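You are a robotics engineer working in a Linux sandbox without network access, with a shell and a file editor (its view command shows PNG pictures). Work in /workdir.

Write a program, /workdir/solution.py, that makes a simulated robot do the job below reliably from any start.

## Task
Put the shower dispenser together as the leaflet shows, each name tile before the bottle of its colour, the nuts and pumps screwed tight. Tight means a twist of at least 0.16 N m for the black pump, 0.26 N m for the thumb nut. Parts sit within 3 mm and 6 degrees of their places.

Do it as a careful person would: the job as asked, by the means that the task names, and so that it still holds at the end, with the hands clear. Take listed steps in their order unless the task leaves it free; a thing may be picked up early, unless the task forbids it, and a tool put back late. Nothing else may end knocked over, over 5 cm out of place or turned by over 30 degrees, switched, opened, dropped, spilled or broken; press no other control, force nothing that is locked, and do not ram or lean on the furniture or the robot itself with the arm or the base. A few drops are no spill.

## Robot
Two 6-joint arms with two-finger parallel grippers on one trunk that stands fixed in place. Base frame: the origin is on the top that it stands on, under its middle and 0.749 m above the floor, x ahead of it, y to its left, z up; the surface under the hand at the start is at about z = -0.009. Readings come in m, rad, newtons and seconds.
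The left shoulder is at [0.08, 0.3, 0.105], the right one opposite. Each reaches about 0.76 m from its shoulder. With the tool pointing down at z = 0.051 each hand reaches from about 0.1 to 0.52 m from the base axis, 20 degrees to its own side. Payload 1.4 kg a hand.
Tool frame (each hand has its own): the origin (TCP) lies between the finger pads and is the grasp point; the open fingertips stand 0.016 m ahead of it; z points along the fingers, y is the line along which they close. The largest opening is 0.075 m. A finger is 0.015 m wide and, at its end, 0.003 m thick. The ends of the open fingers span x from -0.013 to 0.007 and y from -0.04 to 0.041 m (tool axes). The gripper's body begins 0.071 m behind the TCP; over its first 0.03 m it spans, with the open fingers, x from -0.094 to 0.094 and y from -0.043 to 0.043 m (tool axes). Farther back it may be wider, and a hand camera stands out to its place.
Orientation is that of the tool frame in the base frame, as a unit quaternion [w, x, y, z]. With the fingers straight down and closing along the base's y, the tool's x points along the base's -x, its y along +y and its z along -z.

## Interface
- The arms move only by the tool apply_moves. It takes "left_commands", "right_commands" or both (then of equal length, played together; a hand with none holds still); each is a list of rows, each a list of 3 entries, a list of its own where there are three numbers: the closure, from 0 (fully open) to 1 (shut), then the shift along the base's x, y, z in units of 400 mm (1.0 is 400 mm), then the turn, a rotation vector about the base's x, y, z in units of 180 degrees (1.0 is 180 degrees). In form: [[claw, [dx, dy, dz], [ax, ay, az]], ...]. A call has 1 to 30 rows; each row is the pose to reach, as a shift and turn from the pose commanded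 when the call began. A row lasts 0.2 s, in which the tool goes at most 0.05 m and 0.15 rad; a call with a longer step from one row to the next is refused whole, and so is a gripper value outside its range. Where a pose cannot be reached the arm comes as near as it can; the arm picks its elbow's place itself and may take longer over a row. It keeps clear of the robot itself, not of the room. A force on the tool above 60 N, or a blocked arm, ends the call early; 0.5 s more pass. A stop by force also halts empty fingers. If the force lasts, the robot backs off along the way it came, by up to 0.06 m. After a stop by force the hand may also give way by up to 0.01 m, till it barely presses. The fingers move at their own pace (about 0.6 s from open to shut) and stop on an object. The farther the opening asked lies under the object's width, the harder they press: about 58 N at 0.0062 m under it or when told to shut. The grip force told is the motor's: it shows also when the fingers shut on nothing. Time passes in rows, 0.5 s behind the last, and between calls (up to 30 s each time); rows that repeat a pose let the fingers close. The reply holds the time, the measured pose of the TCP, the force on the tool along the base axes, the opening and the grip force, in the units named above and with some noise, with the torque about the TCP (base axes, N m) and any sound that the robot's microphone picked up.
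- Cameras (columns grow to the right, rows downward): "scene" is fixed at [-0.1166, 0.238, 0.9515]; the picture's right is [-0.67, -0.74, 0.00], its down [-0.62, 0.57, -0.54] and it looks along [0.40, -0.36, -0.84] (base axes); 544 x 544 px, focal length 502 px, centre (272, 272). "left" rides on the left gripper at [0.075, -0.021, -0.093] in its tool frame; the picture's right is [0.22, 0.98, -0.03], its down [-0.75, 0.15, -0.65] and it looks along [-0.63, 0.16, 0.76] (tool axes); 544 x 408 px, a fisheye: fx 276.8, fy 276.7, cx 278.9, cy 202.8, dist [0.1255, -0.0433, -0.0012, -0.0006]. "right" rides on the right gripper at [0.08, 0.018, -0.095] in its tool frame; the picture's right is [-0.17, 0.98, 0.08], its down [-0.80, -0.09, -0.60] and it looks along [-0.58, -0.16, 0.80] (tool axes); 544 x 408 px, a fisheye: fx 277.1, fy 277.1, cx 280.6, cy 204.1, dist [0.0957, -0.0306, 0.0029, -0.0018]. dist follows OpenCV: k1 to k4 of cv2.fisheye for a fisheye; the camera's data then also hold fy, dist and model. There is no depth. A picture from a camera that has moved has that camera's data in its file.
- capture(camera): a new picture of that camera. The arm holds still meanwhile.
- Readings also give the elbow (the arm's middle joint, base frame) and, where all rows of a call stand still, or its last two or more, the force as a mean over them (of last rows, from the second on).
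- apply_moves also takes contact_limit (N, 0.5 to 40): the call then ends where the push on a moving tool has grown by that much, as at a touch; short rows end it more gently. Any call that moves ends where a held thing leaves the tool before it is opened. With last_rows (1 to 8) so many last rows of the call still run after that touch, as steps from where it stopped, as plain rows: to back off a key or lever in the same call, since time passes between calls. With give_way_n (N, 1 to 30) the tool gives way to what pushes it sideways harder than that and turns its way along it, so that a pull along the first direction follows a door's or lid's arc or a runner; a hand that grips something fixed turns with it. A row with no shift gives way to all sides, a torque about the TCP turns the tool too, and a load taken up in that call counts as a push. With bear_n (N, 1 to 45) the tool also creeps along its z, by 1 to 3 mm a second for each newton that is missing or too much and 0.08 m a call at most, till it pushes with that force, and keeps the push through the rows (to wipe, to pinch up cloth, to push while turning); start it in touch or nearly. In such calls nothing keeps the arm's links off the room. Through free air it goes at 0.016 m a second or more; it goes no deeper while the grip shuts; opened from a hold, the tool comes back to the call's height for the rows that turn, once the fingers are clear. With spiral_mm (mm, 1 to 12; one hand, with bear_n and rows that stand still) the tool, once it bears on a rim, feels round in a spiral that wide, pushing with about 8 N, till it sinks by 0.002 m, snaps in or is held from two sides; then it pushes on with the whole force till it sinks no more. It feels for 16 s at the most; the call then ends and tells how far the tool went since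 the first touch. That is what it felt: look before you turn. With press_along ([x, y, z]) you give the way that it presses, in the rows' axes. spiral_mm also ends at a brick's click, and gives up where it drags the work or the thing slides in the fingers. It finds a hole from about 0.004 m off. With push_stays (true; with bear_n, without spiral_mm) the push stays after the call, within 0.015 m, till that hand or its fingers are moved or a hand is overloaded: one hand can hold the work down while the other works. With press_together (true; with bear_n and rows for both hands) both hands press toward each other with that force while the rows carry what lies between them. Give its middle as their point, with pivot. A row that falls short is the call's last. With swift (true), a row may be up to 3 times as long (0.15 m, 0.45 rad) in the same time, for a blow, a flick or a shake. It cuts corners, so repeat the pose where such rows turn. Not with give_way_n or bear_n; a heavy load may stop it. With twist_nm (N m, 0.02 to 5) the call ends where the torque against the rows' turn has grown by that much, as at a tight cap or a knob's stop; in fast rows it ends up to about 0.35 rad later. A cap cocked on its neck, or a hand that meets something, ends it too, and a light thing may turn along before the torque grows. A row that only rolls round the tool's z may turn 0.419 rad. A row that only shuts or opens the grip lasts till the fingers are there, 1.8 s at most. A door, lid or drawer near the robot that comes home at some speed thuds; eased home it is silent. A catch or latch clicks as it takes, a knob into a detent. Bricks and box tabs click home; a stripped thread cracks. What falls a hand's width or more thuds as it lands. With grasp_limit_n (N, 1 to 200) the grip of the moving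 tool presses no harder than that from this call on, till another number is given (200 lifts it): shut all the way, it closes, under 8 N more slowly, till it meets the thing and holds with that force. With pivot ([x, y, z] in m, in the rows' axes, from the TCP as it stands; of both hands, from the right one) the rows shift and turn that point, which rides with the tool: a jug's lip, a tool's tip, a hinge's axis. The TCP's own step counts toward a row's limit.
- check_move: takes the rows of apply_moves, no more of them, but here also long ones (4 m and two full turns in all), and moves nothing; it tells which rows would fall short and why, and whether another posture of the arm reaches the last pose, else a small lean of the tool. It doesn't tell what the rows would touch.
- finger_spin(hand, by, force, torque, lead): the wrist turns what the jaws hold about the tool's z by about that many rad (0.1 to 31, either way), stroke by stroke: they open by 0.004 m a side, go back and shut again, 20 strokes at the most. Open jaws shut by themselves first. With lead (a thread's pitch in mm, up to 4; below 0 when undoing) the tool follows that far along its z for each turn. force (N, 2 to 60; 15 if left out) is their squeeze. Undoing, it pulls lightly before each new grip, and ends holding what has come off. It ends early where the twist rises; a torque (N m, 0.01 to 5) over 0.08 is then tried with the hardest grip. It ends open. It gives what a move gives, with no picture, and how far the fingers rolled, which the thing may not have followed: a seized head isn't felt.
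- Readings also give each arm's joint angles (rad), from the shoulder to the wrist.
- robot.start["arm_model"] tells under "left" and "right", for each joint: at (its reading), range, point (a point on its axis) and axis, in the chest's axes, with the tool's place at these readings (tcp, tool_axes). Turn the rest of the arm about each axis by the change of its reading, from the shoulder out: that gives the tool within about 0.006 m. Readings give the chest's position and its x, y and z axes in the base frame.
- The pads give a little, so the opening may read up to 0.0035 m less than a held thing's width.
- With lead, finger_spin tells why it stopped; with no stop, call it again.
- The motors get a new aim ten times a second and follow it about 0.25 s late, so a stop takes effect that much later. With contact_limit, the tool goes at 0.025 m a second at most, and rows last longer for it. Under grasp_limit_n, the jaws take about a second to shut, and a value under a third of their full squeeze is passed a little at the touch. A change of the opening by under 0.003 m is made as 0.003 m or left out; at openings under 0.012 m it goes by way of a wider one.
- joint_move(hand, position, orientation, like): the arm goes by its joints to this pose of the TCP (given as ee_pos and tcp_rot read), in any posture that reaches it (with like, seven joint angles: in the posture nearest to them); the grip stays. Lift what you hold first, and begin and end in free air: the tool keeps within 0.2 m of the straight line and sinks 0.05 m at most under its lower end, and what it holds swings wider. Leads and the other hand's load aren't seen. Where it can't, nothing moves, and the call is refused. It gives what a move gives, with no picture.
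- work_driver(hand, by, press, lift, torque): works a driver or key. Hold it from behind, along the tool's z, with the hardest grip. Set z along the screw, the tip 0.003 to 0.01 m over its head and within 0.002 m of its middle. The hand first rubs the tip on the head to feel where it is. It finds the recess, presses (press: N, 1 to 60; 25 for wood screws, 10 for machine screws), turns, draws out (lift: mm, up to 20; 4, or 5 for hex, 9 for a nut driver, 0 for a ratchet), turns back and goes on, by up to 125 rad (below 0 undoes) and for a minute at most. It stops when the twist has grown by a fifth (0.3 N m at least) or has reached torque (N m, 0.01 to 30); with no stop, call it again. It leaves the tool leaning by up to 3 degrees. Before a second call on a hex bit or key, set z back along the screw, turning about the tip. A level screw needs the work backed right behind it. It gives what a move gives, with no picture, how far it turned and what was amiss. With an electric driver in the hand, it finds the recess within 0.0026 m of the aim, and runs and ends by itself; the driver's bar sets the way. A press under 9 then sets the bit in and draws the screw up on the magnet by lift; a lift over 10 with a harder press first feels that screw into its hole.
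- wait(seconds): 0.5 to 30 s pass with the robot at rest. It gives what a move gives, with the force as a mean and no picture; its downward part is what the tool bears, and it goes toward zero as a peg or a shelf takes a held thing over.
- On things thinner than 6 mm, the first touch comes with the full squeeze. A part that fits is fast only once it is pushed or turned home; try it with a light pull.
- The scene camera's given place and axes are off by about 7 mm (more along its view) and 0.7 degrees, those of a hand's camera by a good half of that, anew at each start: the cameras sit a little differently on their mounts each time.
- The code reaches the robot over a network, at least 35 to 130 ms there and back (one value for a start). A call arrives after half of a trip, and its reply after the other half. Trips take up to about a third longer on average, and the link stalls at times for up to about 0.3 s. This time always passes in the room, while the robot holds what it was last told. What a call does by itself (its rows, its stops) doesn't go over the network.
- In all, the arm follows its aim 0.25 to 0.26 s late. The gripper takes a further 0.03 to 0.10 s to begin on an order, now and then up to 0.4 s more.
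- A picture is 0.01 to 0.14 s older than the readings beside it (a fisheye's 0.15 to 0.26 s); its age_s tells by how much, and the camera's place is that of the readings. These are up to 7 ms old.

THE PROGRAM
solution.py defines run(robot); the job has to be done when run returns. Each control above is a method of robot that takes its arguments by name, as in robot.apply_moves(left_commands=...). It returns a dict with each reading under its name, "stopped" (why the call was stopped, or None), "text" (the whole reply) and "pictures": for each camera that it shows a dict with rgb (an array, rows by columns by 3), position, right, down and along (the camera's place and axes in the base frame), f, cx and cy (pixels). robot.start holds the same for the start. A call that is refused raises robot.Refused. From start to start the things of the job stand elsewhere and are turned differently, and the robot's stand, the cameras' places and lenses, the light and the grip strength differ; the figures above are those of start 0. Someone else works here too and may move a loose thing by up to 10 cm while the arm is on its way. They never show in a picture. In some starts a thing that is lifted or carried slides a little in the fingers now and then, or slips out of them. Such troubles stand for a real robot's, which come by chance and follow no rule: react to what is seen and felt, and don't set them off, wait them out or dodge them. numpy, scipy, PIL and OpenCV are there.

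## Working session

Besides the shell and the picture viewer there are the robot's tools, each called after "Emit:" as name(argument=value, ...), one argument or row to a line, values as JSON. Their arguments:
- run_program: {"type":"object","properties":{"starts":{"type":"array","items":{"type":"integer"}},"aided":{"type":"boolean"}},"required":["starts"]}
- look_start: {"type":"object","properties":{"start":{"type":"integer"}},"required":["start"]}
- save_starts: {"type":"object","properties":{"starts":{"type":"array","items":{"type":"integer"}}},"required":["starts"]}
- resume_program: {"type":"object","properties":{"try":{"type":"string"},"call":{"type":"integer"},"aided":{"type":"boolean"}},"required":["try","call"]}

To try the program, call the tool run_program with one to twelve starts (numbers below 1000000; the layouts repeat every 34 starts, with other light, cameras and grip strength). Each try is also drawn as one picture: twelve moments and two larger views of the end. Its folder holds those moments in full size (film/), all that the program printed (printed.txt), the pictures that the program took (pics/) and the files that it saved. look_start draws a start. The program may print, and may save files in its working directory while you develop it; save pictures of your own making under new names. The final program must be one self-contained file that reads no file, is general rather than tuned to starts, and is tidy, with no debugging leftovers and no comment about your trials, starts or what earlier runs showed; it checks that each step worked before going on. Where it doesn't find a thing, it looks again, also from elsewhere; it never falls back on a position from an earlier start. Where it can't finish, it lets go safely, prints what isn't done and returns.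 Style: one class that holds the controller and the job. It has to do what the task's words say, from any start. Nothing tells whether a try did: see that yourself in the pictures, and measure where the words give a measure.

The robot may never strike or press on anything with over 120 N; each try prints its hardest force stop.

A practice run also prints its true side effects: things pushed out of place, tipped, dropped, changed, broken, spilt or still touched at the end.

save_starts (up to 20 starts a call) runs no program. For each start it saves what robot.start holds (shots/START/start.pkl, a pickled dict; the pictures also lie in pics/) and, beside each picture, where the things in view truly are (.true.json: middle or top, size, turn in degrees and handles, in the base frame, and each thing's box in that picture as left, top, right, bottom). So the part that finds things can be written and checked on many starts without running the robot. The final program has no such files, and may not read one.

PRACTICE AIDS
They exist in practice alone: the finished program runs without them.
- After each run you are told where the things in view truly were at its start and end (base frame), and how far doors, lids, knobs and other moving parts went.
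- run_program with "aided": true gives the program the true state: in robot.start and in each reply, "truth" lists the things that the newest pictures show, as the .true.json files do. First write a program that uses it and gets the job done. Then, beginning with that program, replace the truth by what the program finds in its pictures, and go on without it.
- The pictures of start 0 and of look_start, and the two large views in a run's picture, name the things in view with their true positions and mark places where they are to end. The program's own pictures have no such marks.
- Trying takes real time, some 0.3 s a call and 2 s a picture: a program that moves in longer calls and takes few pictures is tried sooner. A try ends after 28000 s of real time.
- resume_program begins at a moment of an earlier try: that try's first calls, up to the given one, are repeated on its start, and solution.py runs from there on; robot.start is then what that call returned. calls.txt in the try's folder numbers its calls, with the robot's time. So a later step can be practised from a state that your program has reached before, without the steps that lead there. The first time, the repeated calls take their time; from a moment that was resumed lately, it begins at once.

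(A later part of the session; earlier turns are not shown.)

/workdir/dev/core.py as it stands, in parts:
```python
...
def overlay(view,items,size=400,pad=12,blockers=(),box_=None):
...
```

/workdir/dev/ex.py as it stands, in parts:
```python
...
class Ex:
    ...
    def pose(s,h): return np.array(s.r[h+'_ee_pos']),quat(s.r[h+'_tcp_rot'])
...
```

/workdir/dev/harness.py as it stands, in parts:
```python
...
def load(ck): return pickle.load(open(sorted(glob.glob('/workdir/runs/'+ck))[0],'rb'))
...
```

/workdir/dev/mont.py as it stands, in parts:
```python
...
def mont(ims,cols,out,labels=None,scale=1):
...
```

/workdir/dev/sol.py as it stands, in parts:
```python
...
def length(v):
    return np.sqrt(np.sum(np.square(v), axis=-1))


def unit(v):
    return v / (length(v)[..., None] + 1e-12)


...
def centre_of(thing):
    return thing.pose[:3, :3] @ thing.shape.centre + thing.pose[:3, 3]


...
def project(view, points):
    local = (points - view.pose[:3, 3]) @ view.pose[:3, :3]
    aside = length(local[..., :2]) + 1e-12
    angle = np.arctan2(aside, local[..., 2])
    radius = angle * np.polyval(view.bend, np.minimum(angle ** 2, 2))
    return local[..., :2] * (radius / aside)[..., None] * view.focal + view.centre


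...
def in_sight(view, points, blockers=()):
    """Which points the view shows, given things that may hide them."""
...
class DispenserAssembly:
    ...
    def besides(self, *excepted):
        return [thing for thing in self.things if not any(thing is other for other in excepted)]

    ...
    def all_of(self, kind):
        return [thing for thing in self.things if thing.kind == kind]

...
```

Emit:
run_program(
  starts=[25,26,27,28,29,30,31,32,33,10,41,43],
  aided=true,
)

```text
start 25: the program ran to its end; ended at 249 s after 110 calls; force stops 0; side effects: none; picture: runs/032_start25/film.png
truly, at the start (base frame, m): orange bottle middle [0.308, 0.426, 0.066], turned -148.0 degrees; orange name tile middle [0.221, 0.53, 0.021], turned -86.0 degrees; cream bottle middle [0.05, 0.478, 0.066], turned 99.0 degrees; cream name tile middle [0.227, 0.452, 0.021], turned 94.0 degrees; teal bottle middle [0.346, 0.574, 0.066], turned 4.0 degrees; teal name tile middle [0.234, 0.374, 0.021], turned 95.0 degrees; locking bar middle [0.174, 0.14, 0.015], turned 91.0 degrees; black pump middle [0.32, -0.143, 0.01], turned -39.0 degrees; black pump middle [0.58, -0.124, 0.019], turned -105.0 degrees; black pump middle [0.154, -0.076, 0.01], turned -83.0 degrees; thumb nut middle [0.287, -0.143, 0.005], turned 109.0 degrees; leaflet middle [0.522, 0.26, 0.123], turned -86.0 degrees; pump holder middle [0.52, -0.159, 0.05], turned -120.0 degrees; dispenser stand middle [0.316, 0.127, 0.065], turned -77.0 degrees; tile holder middle [0.227, 0.452, 0.006], turned -86.0 degrees; bar rest middle [0.17, 0.136, 0.004], turned -82.0 degrees
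truly, at the end (base frame, m): orange bottle middle [0.308, 0.426, 0.066], turned -148.0 degrees; orange name tile middle [0.221, 0.53, 0.021], turned -86.0 degrees; cream bottle middle [0.05, 0.478, 0.066], turned 99.0 degrees; cream name tile middle [0.227, 0.452, 0.021], turned 94.0 degrees; teal bottle middle [0.346, 0.574, 0.066], turned 4.0 degrees; teal name tile middle [0.234, 0.374, 0.021], turned 95.0 degrees; locking bar middle [0.174, 0.14, 0.015], turned 91.0 degrees; black pump middle [0.32, -0.143, 0.01], turned -39.0 degrees; black pump middle [0.58, -0.124, 0.019], turned -105.0 degrees; black pump middle [0.154, -0.076, 0.01], turned -83.0 degrees; thumb nut middle [0.016, -0.106, 0.005], turned -6.0 degrees; thumb nut middle [0.287, -0.143, 0.005], turned 109.0 degrees; dispenser stand middle [0.316, 0.127, 0.065], turned -77.0 degrees; bar rest middle [0.17, 0.136, 0.004], turned -82.0 degrees; leaflet middle [0.522, 0.26, 0.123], turned -86.0 degrees; tile holder middle [0.227, 0.452, 0.006], turned -86.0 degrees

start 26: the program ran to its end; ended at 263 s after 113 calls; force stops 0; side effects: none; picture: runs/032_start26/film.png
truly, at the start (base frame, m): orange bottle middle [0.422, -0.122, 0.06], turned -10.0 degrees; orange name tile middle [0.18, 0.075, 0.019], turned 100.0 degrees; cream bottle middle [0.335, 0.219, 0.06], turned 118.0 degrees; cream name tile middle [0.193, 0.005, 0.019], turned 100.0 degrees; teal bottle middle [0.343, 0.048, 0.06], turned 140.0 degrees; teal name tile middle [0.206, -0.065, 0.019], turned 100.0 degrees; locking bar middle [0.213, -0.281, 0.014], turned 94.0 degrees; black pump middle [0.397, -0.764, 0.009], turned -36.0 degrees; black pump middle [0.388, -0.311, 0.02], turned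 57.0 degrees; black pump middle [0.065, -0.483, 0.009], turned -117.0 degrees; thumb nut middle [0.207, -0.592, 0.004], turned 121.0 degrees; thumb nut middle [0.105, -0.448, 0.004], turned 39.0 degrees; dispenser stand middle [0.32, -0.305, 0.059], turned -83.0 degrees; bar rest middle [0.213, -0.281, 0.004], turned -86.0 degrees; leaflet middle [0.638, -0.244, 0.131], turned -87.0 degrees; pump holder middle [0.373, -0.615, 0.096], turned -116.0 degrees
truly, at the end (base frame, m): orange bottle middle [0.422, -0.122, 0.06], turned -10.0 degrees; orange name tile middle [0.18, 0.075, 0.019], turned 100.0 degrees; cream bottle middle [0.335, 0.219, 0.06], turned 118.0 degrees; cream name tile middle [0.193, 0.005, 0.019], turned 100.0 degrees; teal bottle middle [0.343, 0.048, 0.06], turned 140.0 degrees; teal name tile middle [0.206, -0.065, 0.019], turned 100.0 degrees; locking bar middle [0.213, -0.281, 0.014], turned 94.0 degrees; black pump middle [0.397, -0.764, 0.009], turned -36.0 degrees; black pump middle [0.388, -0.311, 0.02], turned 57.0 degrees; black pump middle [0.065, -0.483, 0.009], turned -117.0 degrees; thumb nut middle [0.105, -0.448, 0.004], turned 39.0 degrees; tile holder middle [0.193, 0.005, 0.005], turned -80.0 degrees; bar rest middle [0.213, -0.281, 0.004], turned -86.0 degrees; dispenser stand middle [0.32, -0.305, 0.059], turned -83.0 degrees

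start 27: the program ran to its end; ended at 287 s after 118 calls; force stops 0; side effects: none; picture: runs/032_start27/film.png
truly, at the start (base frame, m): orange bottle middle [0.46, 0.002, 0.061], turned 30.0 degrees; orange name tile middle [0.196, 0.361, 0.016], turned -87.0 degrees; cream bottle middle [0.251, 0.501, 0.061], turned 31.0 degrees; cream name tile middle [0.192, 0.439, 0.016], turned 93.0 degrees; teal bottle middle [0.424, 0.417, 0.061], turned 22.0 degrees; teal name tile middle [0.2, 0.284, 0.016], turned -87.0 degrees; locking bar middle [0.207, 0.071, 0.01], turned 94.0 degrees; black pump middle [0.418, -0.092, 0.013], turned 12.0 degrees; black pump middle [0.346, -0.359, 0.005], turned 14.0 degrees; black pump middle [0.246, -0.25, 0.019], turned 56.0 degrees; thumb nut middle [0.127, 0.011, 0.0], turned -68.0 degrees; thumb nut middle [0.154, -0.151, 0.0], turned 155.0 degrees; pump holder middle [0.386, -0.252, 0.044], turned -80.0 degrees; dispenser stand middle [0.34, 0.09, 0.06], turned -90.0 degrees; tile holder middle [0.196, 0.361, 0.001], turned -87.0 degrees; bar rest middle [0.205, 0.071, 0.0], turned -86.0 degrees
truly, at the end (base frame, m): orange bottle middle [0.46, 0.002, 0.061], turned 30.0 degrees; orange name tile middle [0.196, 0.361, 0.016], turned -87.0 degrees; cream bottle middle [0.251, 0.501, 0.061], turned 31.0 degrees; cream name tile middle [0.192, 0.439, 0.016], turned 93.0 degrees; teal bottle middle [0.424, 0.417, 0.061], turned 22.0 degrees; teal name tile middle [0.2, 0.284, 0.016], turned -87.0 degrees; locking bar middle [0.207, 0.071, 0.01], turned 94.0 degrees; black pump middle [0.418, -0.092, 0.013], turned 12.0 degrees; black pump middle [0.346, -0.359, 0.005], turned 14.0 degrees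; black pump middle [0.246, -0.25, 0.019], turned 56.0 degrees; thumb nut middle [0.127, 0.011, 0.0], turned -68.0 degrees; thumb nut middle [0.154, -0.151, 0.0], turned 155.0 degrees; bar rest middle [0.205, 0.071, 0.0], turned -86.0 degrees; dispenser stand middle [0.34, 0.09, 0.06], turned -90.0 degrees; tile holder middle [0.196, 0.361, 0.001], turned -87.0 degrees; pump holder middle [0.386, -0.252, 0.044], turned -80.0 degrees

start 28: the program ran to its end; ended at 277 s after 114 calls; force stops 0; side effects: none; picture: runs/032_start28/film.png
truly, at the start (base frame, m): orange bottle middle [0.449, -0.157, 0.056], turned 166.0 degrees; orange name tile middle [0.346, 0.104, 0.015], turned 73.0 degrees; cream bottle middle [0.154, 0.131, 0.056], turned 47.0 degrees; cream name tile middle [0.389, 0.24, 0.015], turned 73.0 degrees; teal bottle middle [0.087, -0.084, 0.056], turned 107.0 degrees; teal name tile middle [0.367, 0.172, 0.015], turned 73.0 degrees; locking bar middle [0.211, -0.187, 0.01], turned 90.0 degrees; black pump middle [0.345, -0.609, 0.009], turned 3.0 degrees; black pump middle [0.545, -0.442, 0.013], turned -25.0 degrees; black pump middle [0.245, -0.46, 0.01], turned -142.0 degrees; thumb nut middle [0.239, -0.442, 0.0], turned -128.0 degrees; thumb nut middle [0.145, -0.18, 0.0], turned 166.0 degrees; tile holder middle [0.367, 0.172, 0.001], turned -107.0 degrees; pump holder middle [0.497, -0.457, 0.041], turned -85.0 degrees; bar rest middle [0.214, -0.19, 0.0], turned -91.0 degrees; dispenser stand middle [0.328, -0.158, 0.055], turned -90.0 degrees
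truly, at the end (base frame, m): orange bottle middle [0.449, -0.157, 0.056], turned 166.0 degrees; orange name tile middle [0.346, 0.104, 0.015], turned 73.0 degrees; cream bottle middle [0.154, 0.131, 0.056], turned 47.0 degrees; cream name tile middle [0.389, 0.24, 0.015], turned 73.0 degrees; teal bottle middle [0.087, -0.084, 0.056], turned 107.0 degrees; teal name tile middle [0.367, 0.172, 0.015], turned 73.0 degrees; locking bar middle [0.211, -0.187, 0.01], turned 90.0 degrees; black pump middle [0.345, -0.609, 0.009], turned 3.0 degrees; black pump middle [0.545, -0.442, 0.013], turned -25.0 degrees; thumb nut middle [0.145, -0.18, 0.0], turned 166.0 degrees; tile holder middle [0.367, 0.172, 0.001], turned -107.0 degrees; dispenser stand middle [0.328, -0.158, 0.055], turned -90.0 degrees; bar rest middle [0.214, -0.19, 0.0], turned -91.0 degrees; leaflet middle [0.613, -0.099, 0.135], turned -90.0 degrees

start 29: the program ran to its end; ended at 290 s after 121 calls; force stops 0; side effects: none; picture: runs/032_start29/film.png
truly, at the start (base frame, m): orange bottle middle [0.426, 0.355, 0.062], turned 130.0 degrees; orange name tile middle [0.22, 0.244, 0.016], turned 72.0 degrees; cream bottle middle [0.184, 0.411, 0.062], turned 108.0 degrees; cream name tile middle [0.246, 0.319, 0.016], turned 70.0 degrees; teal bottle middle [0.346, 0.448, 0.062], turned 12.0 degrees; teal name tile middle [0.273, 0.394, 0.016], turned 70.0 degrees; locking bar middle [0.228, -0.009, 0.008], turned -97.0 degrees; black pump middle [0.439, -0.228, 0.005], turned 12.0 degrees; black pump middle [0.214, -0.312, 0.014], turned -119.0 degrees; black pump middle [0.264, -0.295, 0.015], turned 141.0 degrees; thumb nut middle [0.121, 0.042, 0.0], turned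 84.0 degrees; thumb nut middle [0.273, -0.197, 0.0], turned 162.0 degrees; pump holder middle [0.386, -0.3, 0.045], turned -70.0 degrees; tile holder middle [0.246, 0.319, 0.0], turned -110.0 degrees; leaflet middle [0.633, -0.146, 0.133], turned -97.0 degrees; dispenser stand middle [0.328, 0.006, 0.06], turned -95.0 degrees
truly, at the end (base frame, m): orange bottle middle [0.426, 0.355, 0.062], turned 130.0 degrees; orange name tile middle [0.22, 0.244, 0.016], turned 72.0 degrees; cream bottle middle [0.184, 0.411, 0.062], turned 108.0 degrees; cream name tile middle [0.246, 0.319, 0.016], turned 70.0 degrees; teal bottle middle [0.346, 0.448, 0.062], turned 12.0 degrees; teal name tile middle [0.273, 0.394, 0.016], turned 70.0 degrees; locking bar middle [0.228, -0.009, 0.008], turned -97.0 degrees; black pump middle [0.439, -0.228, 0.005], turned 12.0 degrees; black pump middle [0.214, -0.312, 0.014], turned -119.0 degrees; black pump middle [0.264, -0.295, 0.015], turned 141.0 degrees; thumb nut middle [0.121, 0.042, 0.0], turned 84.0 degrees; thumb nut middle [0.273, -0.197, 0.0], turned 162.0 degrees; bar rest middle [0.226, -0.005, -0.002], turned -95.0 degrees; dispenser stand middle [0.328, 0.006, 0.06], turned -95.0 degrees; tile holder middle [0.246, 0.319, 0.0], turned -110.0 degrees; pump holder middle [0.386, -0.3, 0.045], turned -70.0 degrees

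start 30: the program ran to its end; ended at 283 s after 117 calls; force stops 0; side effects: none; picture: runs/032_start30/film.png
truly, at the start (base frame, m): orange bottle middle [0.297, 0.403, 0.059], turned -39.0 degrees; orange name tile middle [0.246, 0.304, 0.016], turned 108.0 degrees; cream bottle middle [0.353, 0.606, 0.059], turned -62.0 degrees; cream name tile middle [0.2, 0.448, 0.016], turned 108.0 degrees; teal bottle middle [0.43, 0.156, 0.059], turned -162.0 degrees; teal name tile middle [0.223, 0.376, 0.016], turned 108.0 degrees; locking bar middle [0.14, 0.081, 0.011], turned -81.0 degrees; black pump middle [0.286, -0.403, 0.005], turned -113.0 degrees; black pump middle [0.438, -0.418, 0.005], turned -147.0 degrees; black pump middle [0.38, -0.33, 0.005], turned 18.0 degrees; thumb nut middle [0.031, -0.094, 0.0], turned 46.0 degrees; thumb nut middle [0.421, 0.075, 0.0], turned 43.0 degrees; pump holder middle [0.473, -0.247, 0.043], turned -82.0 degrees; tile holder middle [0.223, 0.376, 0.001], turned -72.0 degrees; dispenser stand middle [0.292, 0.062, 0.058], turned -78.0 degrees
truly, at the end (base frame, m): cream bottle middle [0.353, 0.606, 0.059], turned -62.0 degrees; cream name tile middle [0.2, 0.448, 0.016], turned 108.0 degrees; teal bottle middle [0.43, 0.156, 0.059], turned -162.0 degrees; teal name tile middle [0.223, 0.376, 0.016], turned 108.0 degrees; locking bar middle [0.14, 0.081, 0.011], turned -81.0 degrees; black pump middle [0.286, -0.403, 0.005], turned -113.0 degrees; black pump middle [0.438, -0.418, 0.005], turned -147.0 degrees; black pump middle [0.38, -0.33, 0.005], turned 18.0 degrees; thumb nut middle [0.031, -0.094, 0.0], turned 46.0 degrees; thumb nut middle [0.421, 0.075, 0.0], turned 43.0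 degrees; bar rest middle [0.139, 0.076, 0.0], turned -96.0 degrees; dispenser stand middle [0.292, 0.062, 0.058], turned -78.0 degrees; tile holder middle [0.223, 0.376, 0.001], turned -72.0 degrees; leaflet middle [0.591, 0.163, 0.133], turned -86.0 degrees; pump holder middle [0.473, -0.247, 0.043], turned -82.0 degrees

start 31: the program ran to its end; ended at 251 s after 110 calls; force stops 0; side effects: none; picture: runs/032_start31/film.png
truly, at the start (base frame, m): orange bottle middle [0.172, 0.125, 0.063], turned -101.0 degrees; orange name tile middle [0.272, 0.075, 0.017], turned 94.0 degrees; cream bottle middle [0.366, 0.32, 0.063], turned -100.0 degrees; cream name tile middle [0.262, 0.236, 0.017], turned 94.0 degrees; teal bottle middle [0.132, 0.209, 0.063], turned -126.0 degrees; teal name tile middle [0.267, 0.156, 0.017], turned 94.0 degrees; locking bar middle [0.183, -0.199, 0.011], turned -83.0 degrees; black pump middle [0.173, -0.481, 0.015], turned 48.0 degrees; black pump middle [0.433, -0.474, 0.015], turned 95.0 degrees; black pump middle [0.385, -0.654, 0.015], turned -147.0 degrees; thumb nut middle [0.167, -0.489, 0.001], turned 50.0 degrees; thumb nut middle [0.208, -0.45, 0.001], turned 73.0 degrees; dispenser stand middle [0.332, -0.192, 0.062], turned -87.0 degrees; pump holder middle [0.38, -0.489, 0.046], turned -82.0 degrees; leaflet middle [0.556, -0.141, 0.121], turned -91.0 degrees; tile holder middle [0.267, 0.156, 0.001], turned -86.0 degrees
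truly, at the end (base frame, m): orange bottle middle [0.172, 0.125, 0.063], turned -101.0 degrees; orange name tile middle [0.272, 0.075, 0.017], turned 94.0 degrees; cream bottle middle [0.366, 0.32, 0.063], turned -100.0 degrees; cream name tile middle [0.262, 0.236, 0.017], turned 94.0 degrees; teal bottle middle [0.132, 0.209, 0.063], turned -126.0 degrees; teal name tile middle [0.267, 0.156, 0.017], turned 94.0 degrees; locking bar middle [0.183, -0.199, 0.011], turned -83.0 degrees; black pump middle [0.173, -0.481, 0.015], turned 48.0 degrees; black pump middle [0.433, -0.474, 0.015], turned 95.0 degrees; black pump middle [0.385, -0.654, 0.015], turned -147.0 degrees; thumb nut middle [0.167, -0.489, 0.001], turned 50.0 degrees; thumb nut middle [0.208, -0.45, 0.001], turned 73.0 degrees; tile holder middle [0.267, 0.156, 0.001], turned -86.0 degrees; dispenser stand middle [0.332, -0.192, 0.062], turned -87.0 degrees; bar rest middle [0.183, -0.199, 0.0], turned -97.0 degrees; leaflet middle [0.556, -0.141, 0.121], turned -91.0 degrees

start 32: the program ran to its end; ended at 283 s after 121 calls; force stops 0; side effects: none; picture: runs/032_start32/film.png
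truly, at the start (base frame, m): orange bottle middle [0.428, 0.363, 0.06], turned 98.0 degrees; orange name tile middle [0.29, 0.253, 0.016], turned -118.0 degrees; cream bottle middle [0.343, 0.48, 0.06], turned 171.0 degrees; cream name tile middle [0.254, 0.185, 0.016], turned -118.0 degrees; teal bottle middle [0.458, -0.066, 0.06], turned -122.0 degrees; teal name tile middle [0.327, 0.321, 0.016], turned 62.0 degrees; locking bar middle [0.178, -0.075, 0.008], turned 91.0 degrees; black pump middle [0.435, 0.048, 0.009], turned -43.0 degrees; black pump middle [0.318, -0.299, 0.015], turned 7.0 degrees; black pump middle [0.411, -0.232, 0.018], turned 4.0 degrees; thumb nut middle [0.261, -0.472, 0.0], turned -130.0 degrees; thumb nut middle [0.444, -0.258, 0.0], turned 38.0 degrees; pump holder middle [0.353, -0.352, 0.044], turned -79.0 degrees; tile holder middle [0.29, 0.253, 0.0], turned -118.0 degrees; dispenser stand middle [0.289, -0.049, 0.059], turned -86.0 degrees; leaflet middle [0.625, 0.057, 0.115], turned -77.0 degrees
truly, at the end (base frame, m): orange bottle middle [0.428, 0.363, 0.06], turned 98.0 degrees; orange name tile middle [0.29, 0.253, 0.016], turned -118.0 degrees; cream bottle middle [0.343, 0.48, 0.06], turned 171.0 degrees; cream name tile middle [0.254, 0.185, 0.016], turned -118.0 degrees; teal bottle middle [0.458, -0.066, 0.06], turned -122.0 degrees; teal name tile middle [0.327, 0.321, 0.016], turned 62.0 degrees; locking bar middle [0.178, -0.075, 0.008], turned 91.0 degrees; black pump middle [0.435, 0.048, 0.009], turned -43.0 degrees; black pump middle [0.318, -0.299, 0.015], turned 7.0 degrees; black pump middle [0.411, -0.232, 0.018], turned 4.0 degrees; thumb nut middle [0.261, -0.472, 0.0], turned -130.0 degrees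; thumb nut middle [0.444, -0.258, 0.0], turned 38.0 degrees; tile holder middle [0.29, 0.253, 0.0], turned -118.0 degrees; bar rest middle [0.175, -0.075, -0.001], turned -88.0 degrees; dispenser stand middle [0.289, -0.049, 0.059], turned -86.0 degrees; pump holder middle [0.353, -0.352, 0.044], turned -79.0 degrees

start 33: the program ran to its end; ended at 288 s after 118 calls; force stops 0; side effects: none; picture: runs/032_start33/film.png
truly, at the start (base frame, m): orange bottle middle [0.462, 0.389, 0.061], turned -168.0 degrees; orange name tile middle [0.293, 0.299, 0.016], turned 68.0 degrees; cream bottle middle [0.441, 0.226, 0.061], turned 138.0 degrees; cream name tile middle [0.352, 0.441, 0.016], turned 68.0 degrees; teal bottle middle [0.173, 0.326, 0.061], turned -163.0 degrees; teal name tile middle [0.322, 0.37, 0.016], turned 68.0 degrees; locking bar middle [0.174, 0.07, 0.01], turned 86.0 degrees; black pump middle [0.149, -0.111, 0.009], turned -47.0 degrees; black pump middle [0.456, -0.225, 0.005], turned -123.0 degrees; black pump middle [0.2, -0.326, 0.005], turned 11.0 degrees; thumb nut middle [0.205, -0.174, 0.001], turned 151.0 degrees; pump holder middle [0.324, -0.311, 0.044], turned -75.0 degrees; tile holder middle [0.322, 0.37, 0.001], turned -112.0 degrees; dispenser stand middle [0.327, 0.033, 0.06], turned -93.0 degrees; bar rest middle [0.176, 0.073, 0.0], turned -91.0 degrees; leaflet middle [0.631, 0.027, 0.133], turned -93.0 degrees
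truly, at the end (base frame, m): orange bottle middle [0.462, 0.389, 0.061], turned -168.0 degrees; orange name tile middle [0.293, 0.299, 0.016], turned 68.0 degrees; cream bottle middle [0.441, 0.226, 0.061], turned 138.0 degrees; cream name tile middle [0.352, 0.441, 0.016], turned 68.0 degrees; teal bottle middle [0.173, 0.326, 0.061], turned -163.0 degrees; teal name tile middle [0.322, 0.37, 0.016], turned 68.0 degrees; locking bar middle [0.174, 0.07, 0.01], turned 86.0 degrees; black pump middle [0.149, -0.111, 0.009], turned -47.0 degrees; black pump middle [0.456, -0.225, 0.005], turned -123.0 degrees; black pump middle [0.2, -0.326, 0.005], turned 11.0 degrees; thumb nut middle [0.034, -0.154, 0.001], turned 140.0 degrees; thumb nut middle [0.205, -0.174, 0.001], turned 151.0 degrees; bar rest middle [0.176, 0.073, 0.0], turned -91.0 degrees; dispenser stand middle [0.327, 0.033, 0.06], turned -93.0 degrees; pump holder middle [0.324, -0.311, 0.044], turned -75.0 degrees; tile holder middle [0.322, 0.37, 0.001], turned -112.0 degrees

start 10: the program ran to its end; ended at 274 s after 116 calls; force stops 0; side effects: none; picture: runs/032_start10/film.png
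truly, at the start (base frame, m): orange bottle middle [0.298, 0.483, 0.071], turned 74.0 degrees; orange name tile middle [0.157, 0.575, 0.024], turned -80.0 degrees; cream bottle middle [0.277, 0.734, 0.071], turned -150.0 degrees; cream name tile middle [0.172, 0.495, 0.024], turned -80.0 degrees; teal bottle middle [0.341, 0.568, 0.071], turned 27.0 degrees; teal name tile middle [0.142, 0.655, 0.024], turned 100.0 degrees; locking bar middle [0.194, 0.243, 0.016], turned 95.0 degrees; black pump middle [0.279, -0.18, 0.021], turned -84.0 degrees; black pump middle [0.14, 0.034, 0.021], turned 136.0 degrees; black pump middle [0.327, -0.037, 0.023], turned -92.0 degrees; thumb nut middle [0.177, 0.01, 0.007], turned 153.0 degrees; thumb nut middle [0.129, 0.193, 0.007], turned -173.0 degrees; dispenser stand middle [0.321, 0.238, 0.069], turned -83.0 degrees; leaflet middle [0.605, 0.292, 0.137], turned -86.0 degrees; pump holder middle [0.315, -0.08, 0.053], turned -68.0 degrees; bar rest middle [0.194, 0.243, 0.006], turned -85.0 degrees
truly, at the end (base frame, m): orange bottle middle [0.298, 0.483, 0.071], turned 74.0 degrees; orange name tile middle [0.157, 0.575, 0.024], turned -80.0 degrees; cream bottle middle [0.277, 0.734, 0.071], turned -150.0 degrees; cream name tile middle [0.172, 0.495, 0.024], turned -80.0 degrees; teal bottle middle [0.341, 0.568, 0.071], turned 27.0 degrees; teal name tile middle [0.142, 0.655, 0.024], turned 100.0 degrees; locking bar middle [0.194, 0.243, 0.016], turned 95.0 degrees; black pump middle [0.279, -0.18, 0.021], turned -84.0 degrees; black pump middle [0.14, 0.034, 0.021], turned 136.0 degrees; black pump middle [0.327, -0.037, 0.023], turned -92.0 degrees; thumb nut middle [0.177, 0.01, 0.007], turned 153.0 degrees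; thumb nut middle [0.129, 0.193, 0.007], turned -173.0 degrees; bar rest middle [0.194, 0.243, 0.006], turned -85.0 degrees; dispenser stand middle [0.321, 0.238, 0.069], turned -83.0 degrees; pump holder middle [0.315, -0.08, 0.053], turned -68.0 degrees; leaflet middle [0.605, 0.292, 0.137], turned -86.0 degrees

start 41: the program ran to its end; ended at 271 s after 113 calls; force stops 0; side effects: none; picture: runs/032_start41/film.png
truly, at the start (base frame, m): orange bottle middle [0.454, 0.139, 0.064], turned -20.0 degrees; orange name tile middle [0.346, 0.6, 0.022], turned -95.0 degrees; cream bottle middle [0.484, 0.474, 0.064], turned 22.0 degrees; cream name tile middle [0.332, 0.452, 0.022], turned -95.0 degrees; teal bottle middle [0.569, 0.661, 0.064], turned 14.0 degrees; teal name tile middle [0.339, 0.526, 0.022], turned 85.0 degrees; locking bar middle [0.232, 0.209, 0.017], turned 84.0 degrees; black pump middle [0.291, -0.195, 0.011], turned 10.0 degrees; black pump middle [0.365, -0.072, 0.019], turned 80.0 degrees; black pump middle [0.337, -0.147, 0.015], turned 61.0 degrees; thumb nut middle [0.125, 0.202, 0.006], turned -179.0 degrees; thumb nut middle [0.053, 0.159, 0.006], turned 136.0 degrees; tile holder middle [0.339, 0.526, 0.007], turned -95.0 degrees; pump holder middle [0.396, -0.065, 0.048], turned -62.0 degrees; bar rest middle [0.23, 0.211, 0.006], turned -94.0 degrees; dispenser stand middle [0.353, 0.231, 0.063], turned -97.0 degrees
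truly, at the end (base frame, m): orange bottle middle [0.454, 0.139, 0.064], turned -20.0 degrees; orange name tile middle [0.346, 0.6, 0.022], turned -95.0 degrees; cream bottle middle [0.484, 0.474, 0.064], turned 22.0 degrees; cream name tile middle [0.332, 0.452, 0.022], turned -95.0 degrees; teal bottle middle [0.569, 0.661, 0.064], turned 14.0 degrees; teal name tile middle [0.339, 0.526, 0.022], turned 85.0 degrees; locking bar middle [0.232, 0.209, 0.017], turned 84.0 degrees; black pump middle [0.291, -0.195, 0.011], turned 10.0 degrees; black pump middle [0.365, -0.072, 0.019], turned 80.0 degrees; black pump middle [0.337, -0.147, 0.015], turned 61.0 degrees; thumb nut middle [0.125, 0.202, 0.006], turned -179.0 degrees; thumb nut middle [0.053, 0.159, 0.006], turned 136.0 degrees; bar rest middle [0.23, 0.211, 0.006], turned -94.0 degrees; pump holder middle [0.396, -0.065, 0.048], turned -62.0 degrees; dispenser stand middle [0.353, 0.231, 0.063], turned -97.0 degrees

start 43: the program ran to its end; ended at 280 s after 119 calls; force stops 0; side effects: none; picture: runs/032_start43/film.png
truly, at the start (base frame, m): orange bottle middle [0.496, -0.127, 0.055], turned -88.0 degrees; orange name tile middle [0.268, 0.162, 0.013], turned 101.0 degrees; cream bottle middle [0.434, 0.145, 0.055], turned 139.0 degrees; cream name tile middle [0.254, 0.234, 0.013], turned 101.0 degrees; teal bottle middle [0.1, -0.034, 0.055], turned -58.0 degrees; teal name tile middle [0.241, 0.306, 0.013], turned 101.0 degrees; locking bar middle [0.249, -0.1, 0.007], turned 94.0 degrees; black pump middle [0.31, -0.431, 0.004], turned 152.0 degrees; black pump middle [0.338, -0.541, 0.003], turned 144.0 degrees; black pump middle [0.272, -0.377, 0.004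], turned 176.0 degrees; thumb nut middle [0.131, -0.239, -0.002], turned 148.0 degrees; thumb nut middle [0.189, -0.402, -0.002], turned -12.0 degrees; tile holder middle [0.254, 0.234, -0.002], turned -79.0 degrees; dispenser stand middle [0.365, -0.137, 0.054], turned -101.0 degrees; pump holder middle [0.464, -0.471, 0.039], turned -108.0 degrees; bar rest middle [0.246, -0.097, -0.003], turned -86.0 degrees
truly, at the end (base frame, m): orange bottle middle [0.496, -0.127, 0.055], turned -88.0 degrees; orange name tile middle [0.268, 0.162, 0.013], turned 101.0 degrees; cream bottle middle [0.434, 0.145, 0.055], turned 139.0 degrees; cream name tile middle [0.254, 0.234, 0.013], turned 101.0 degrees; teal bottle middle [0.1, -0.034, 0.055], turned -58.0 degrees; teal name tile middle [0.241, 0.306, 0.013], turned 101.0 degrees; locking bar middle [0.249, -0.1, 0.007], turned 94.0 degrees; black pump middle [0.31, -0.431, 0.004], turned 152.0 degrees; black pump middle [0.338, -0.541, 0.003], turned 144.0 degrees; black pump middle [0.272, -0.377, 0.004], turned 176.0 degrees; thumb nut middle [0.131, -0.239, -0.002], turned 148.0 degrees; thumb nut middle [0.189, -0.402, -0.002], turned -12.0 degrees; tile holder middle [0.254, 0.234, -0.002], turned -79.0 degrees; bar rest middle [0.246, -0.097, -0.003], turned -86.0 degrees; dispenser stand middle [0.365, -0.137, 0.054], turned -101.0 degrees
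```

```bash
cd /workdir; for d in runs/031* runs/032*; do echo -n "${d#*start} "; grep -v "SEARCH" $d/log.txt | sed 's/^.*STOCK //; s/pump holder/PH/; s/tile holder/TH/' | cut -c1-170; done
```

```text
13 s=1.004 cpu 48 [2 1 0] stand: 14 PH: 14 TH: 13 bar: 13 bottle: 13 14 13 tile: 13 13 12 pump: 14 14 15 nut: 14 15
14 s=0.950 cpu 47 [2 1 0] stand: 2 PH: 2 TH: 2 bar: 1 bottle: 2 3 3 tile: 2 3 2 pump: 2 3 2 nut: 2 2
15 s=1.079 cpu 46 [2 1 0] stand: 6 PH: 6 TH: 5 bar: 5 bottle: 6 5 6 tile: 5 5 7 pump: 6 6 6 nut: 5 6
16 s=0.940 cpu 50 [2 1 0] stand: 2 PH: 2 TH: 1 bar: 2 bottle: 2 1 2 tile: 2 2 3 pump: 2 3 2 nut: 1 2
17 s=0.961 cpu 47 [2 1 0] stand: 2 PH: 2 TH: 2 bar: 2 bottle: 3 2 3 tile: 2 2 2 pump: 2 2 0 nut: 2 2
18 s=1.024 cpu 46 [2 1 0] stand: 8 PH: 7 TH: 8 bar: 7 bottle: 8 9 8 tile: 9 9 8 pump: 7 7 7 nut: 8 8
19 s=1.080 cpu 46 [2 1 0] stand: 5 PH: 4 TH: 7 bar: 5 bottle: 6 6 7 tile: 6 7 8 pump: 4 5 13 nut: 4 5
20 s=0.990 cpu 49 [2 1 0] stand: 4 PH: 4 TH: 4 bar: 4 bottle: 5 5 4 tile: 4 4 5 pump: 3 3 3 nut: 4 3
21 s=0.943 cpu 47 [2 1 0] stand: 4 PH: 4 TH: 4 bar: 4 bottle: 4 4 5 tile: 5 4 4 pump: 4 4 4 nut: 4 3
22 s=0.925 cpu 46 [2 1 0] stand: 5 PH: 2 TH: 7 bar: 5 bottle: 6 8 6 tile: 7 7 7 pump: 4 5 2 nut: 4 4
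23 s=0.985 cpu 47 [2 1 0] stand: 3 PH: 3 TH: 2 bar: 3 bottle: 2 2 2 tile: 3 2 3 pump: 2 3 3 nut: 3 3
24 s=1.046 cpu 46 [2 1 0] stand: 2 PH: 2 TH: 3 bar: 2 bottle: 3 2 3 tile: 3 3 3 pump: 2 2 2 nut: 2 2
10 s=1.080 cpu 47 [2 1 0] stand: 11 PH: 10 TH: 12 bar: 12 bottle: 12 12 13 tile: 12 12 12 pump: 10 57 MISSING nut: 12 11
25 s=1.039 cpu 42 [2 1 0] stand: 3 PH: 4 TH: 2 bar: 3 bottle: 1 1 1 tile: 1 1 2 pump: 4 4 MISSING nut: 3 4
26 s=0.943 cpu 43 [2 1 0] stand: 6 PH: 6 TH: 5 bar: 6 bottle: 6 6 6 tile: 6 6 5 pump: 5 6 5 nut: 5 6
27 s=1.035 cpu 44 [2 1 0] stand: 2 PH: 2 TH: 3 bar: 1 bottle: 2 3 2 tile: 1 2 1 pump: 2 2 2 nut: 2 1
28 s=0.955 cpu 43 [2 1 0] stand: 3 PH: 4 TH: 4 bar: 3 bottle: 3 3 3 tile: 3 4 4 pump: 2 2 3 nut: 3 3
29 s=1.056 cpu 47 [2 1 0] stand: 2 PH: 2 TH: 3 bar: 3 bottle: 3 3 3 tile: 3 3 2 pump: 2 3 3 nut: 2 3
30 s=1.008 cpu 44 [2 1 0] stand: 0 PH: 1 TH: 1 bar: 1 bottle: 0 1 1 tile: 1 1 2 pump: 1 0 4 nut: 1 0
31 s=1.073 cpu 45 [2 1 0] stand: 2 PH: 4 TH: 1 bar: 3 bottle: 2 1 0 tile: 1 1 1 pump: 3 4 4 nut: 5 4
32 s=1.032 cpu 44 [2 1 0] stand: 3 PH: 7 TH: 4 bar: 2 bottle: 5 7 6 tile: 3 4 5 pump: 5 6 52 nut: 7 7
33 s=1.025 cpu 43 [2 1 0] stand: 4 PH: 5 TH: 3 bar: 4 bottle: 4 4 3 tile: 3 3 3 pump: 6 5 5 nut: 5 4
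41 s=0.985 cpu 45 [2 1 0] stand: 9 PH: 11 TH: 7 bar: 9 bottle: 6 9 8 tile: 8 7 6 pump: 12 11 11 nut: 9 9
43 s=0.974 cpu 45 [2 1 0] stand: 1 PH: 1 TH: 2 bar: 1 bottle: 2 1 2 tile: 2 2 2 pump: 1 2 1 nut: 2 1
```

```bash
cd /workdir/dev && cat > t_hold.py <<'E'
from harness import *
ims=[];L=[]
for n in(10,25,32,41,20,19):
    j,_,T=load('03[12]_start%d/ck_*views*'%n);V=j.extra;H=j.all_of('pump holder')[0]
    if n==19: H=j.all_of('pump')[2]
    c=centre_of(H)*[1,1,0]+.02*Z
    def sc(v):
        d=v.pose[:3,3]-c;return in_sight(v,c[None],j.besides(H)).all()*(abs(unit(d)@H.pose[:3,1])+.2)/length(d)
    for v in sorted(V,key=sc)[-3:]:
        p=project(v,c);r=.13*277/length(v.pose[:3,3]-c)
        ims.append(overlay(v,[(t.shape,t.pose) for t in j.all_of('pump')],260,blockers=j.all_of('pump holder'),box_=(p-r,p+r)));L.append(str(n))
mont(ims,6,'/workdir/v/a.jpg',L)
E
python t_hold.py
```

```text
(no output)
```

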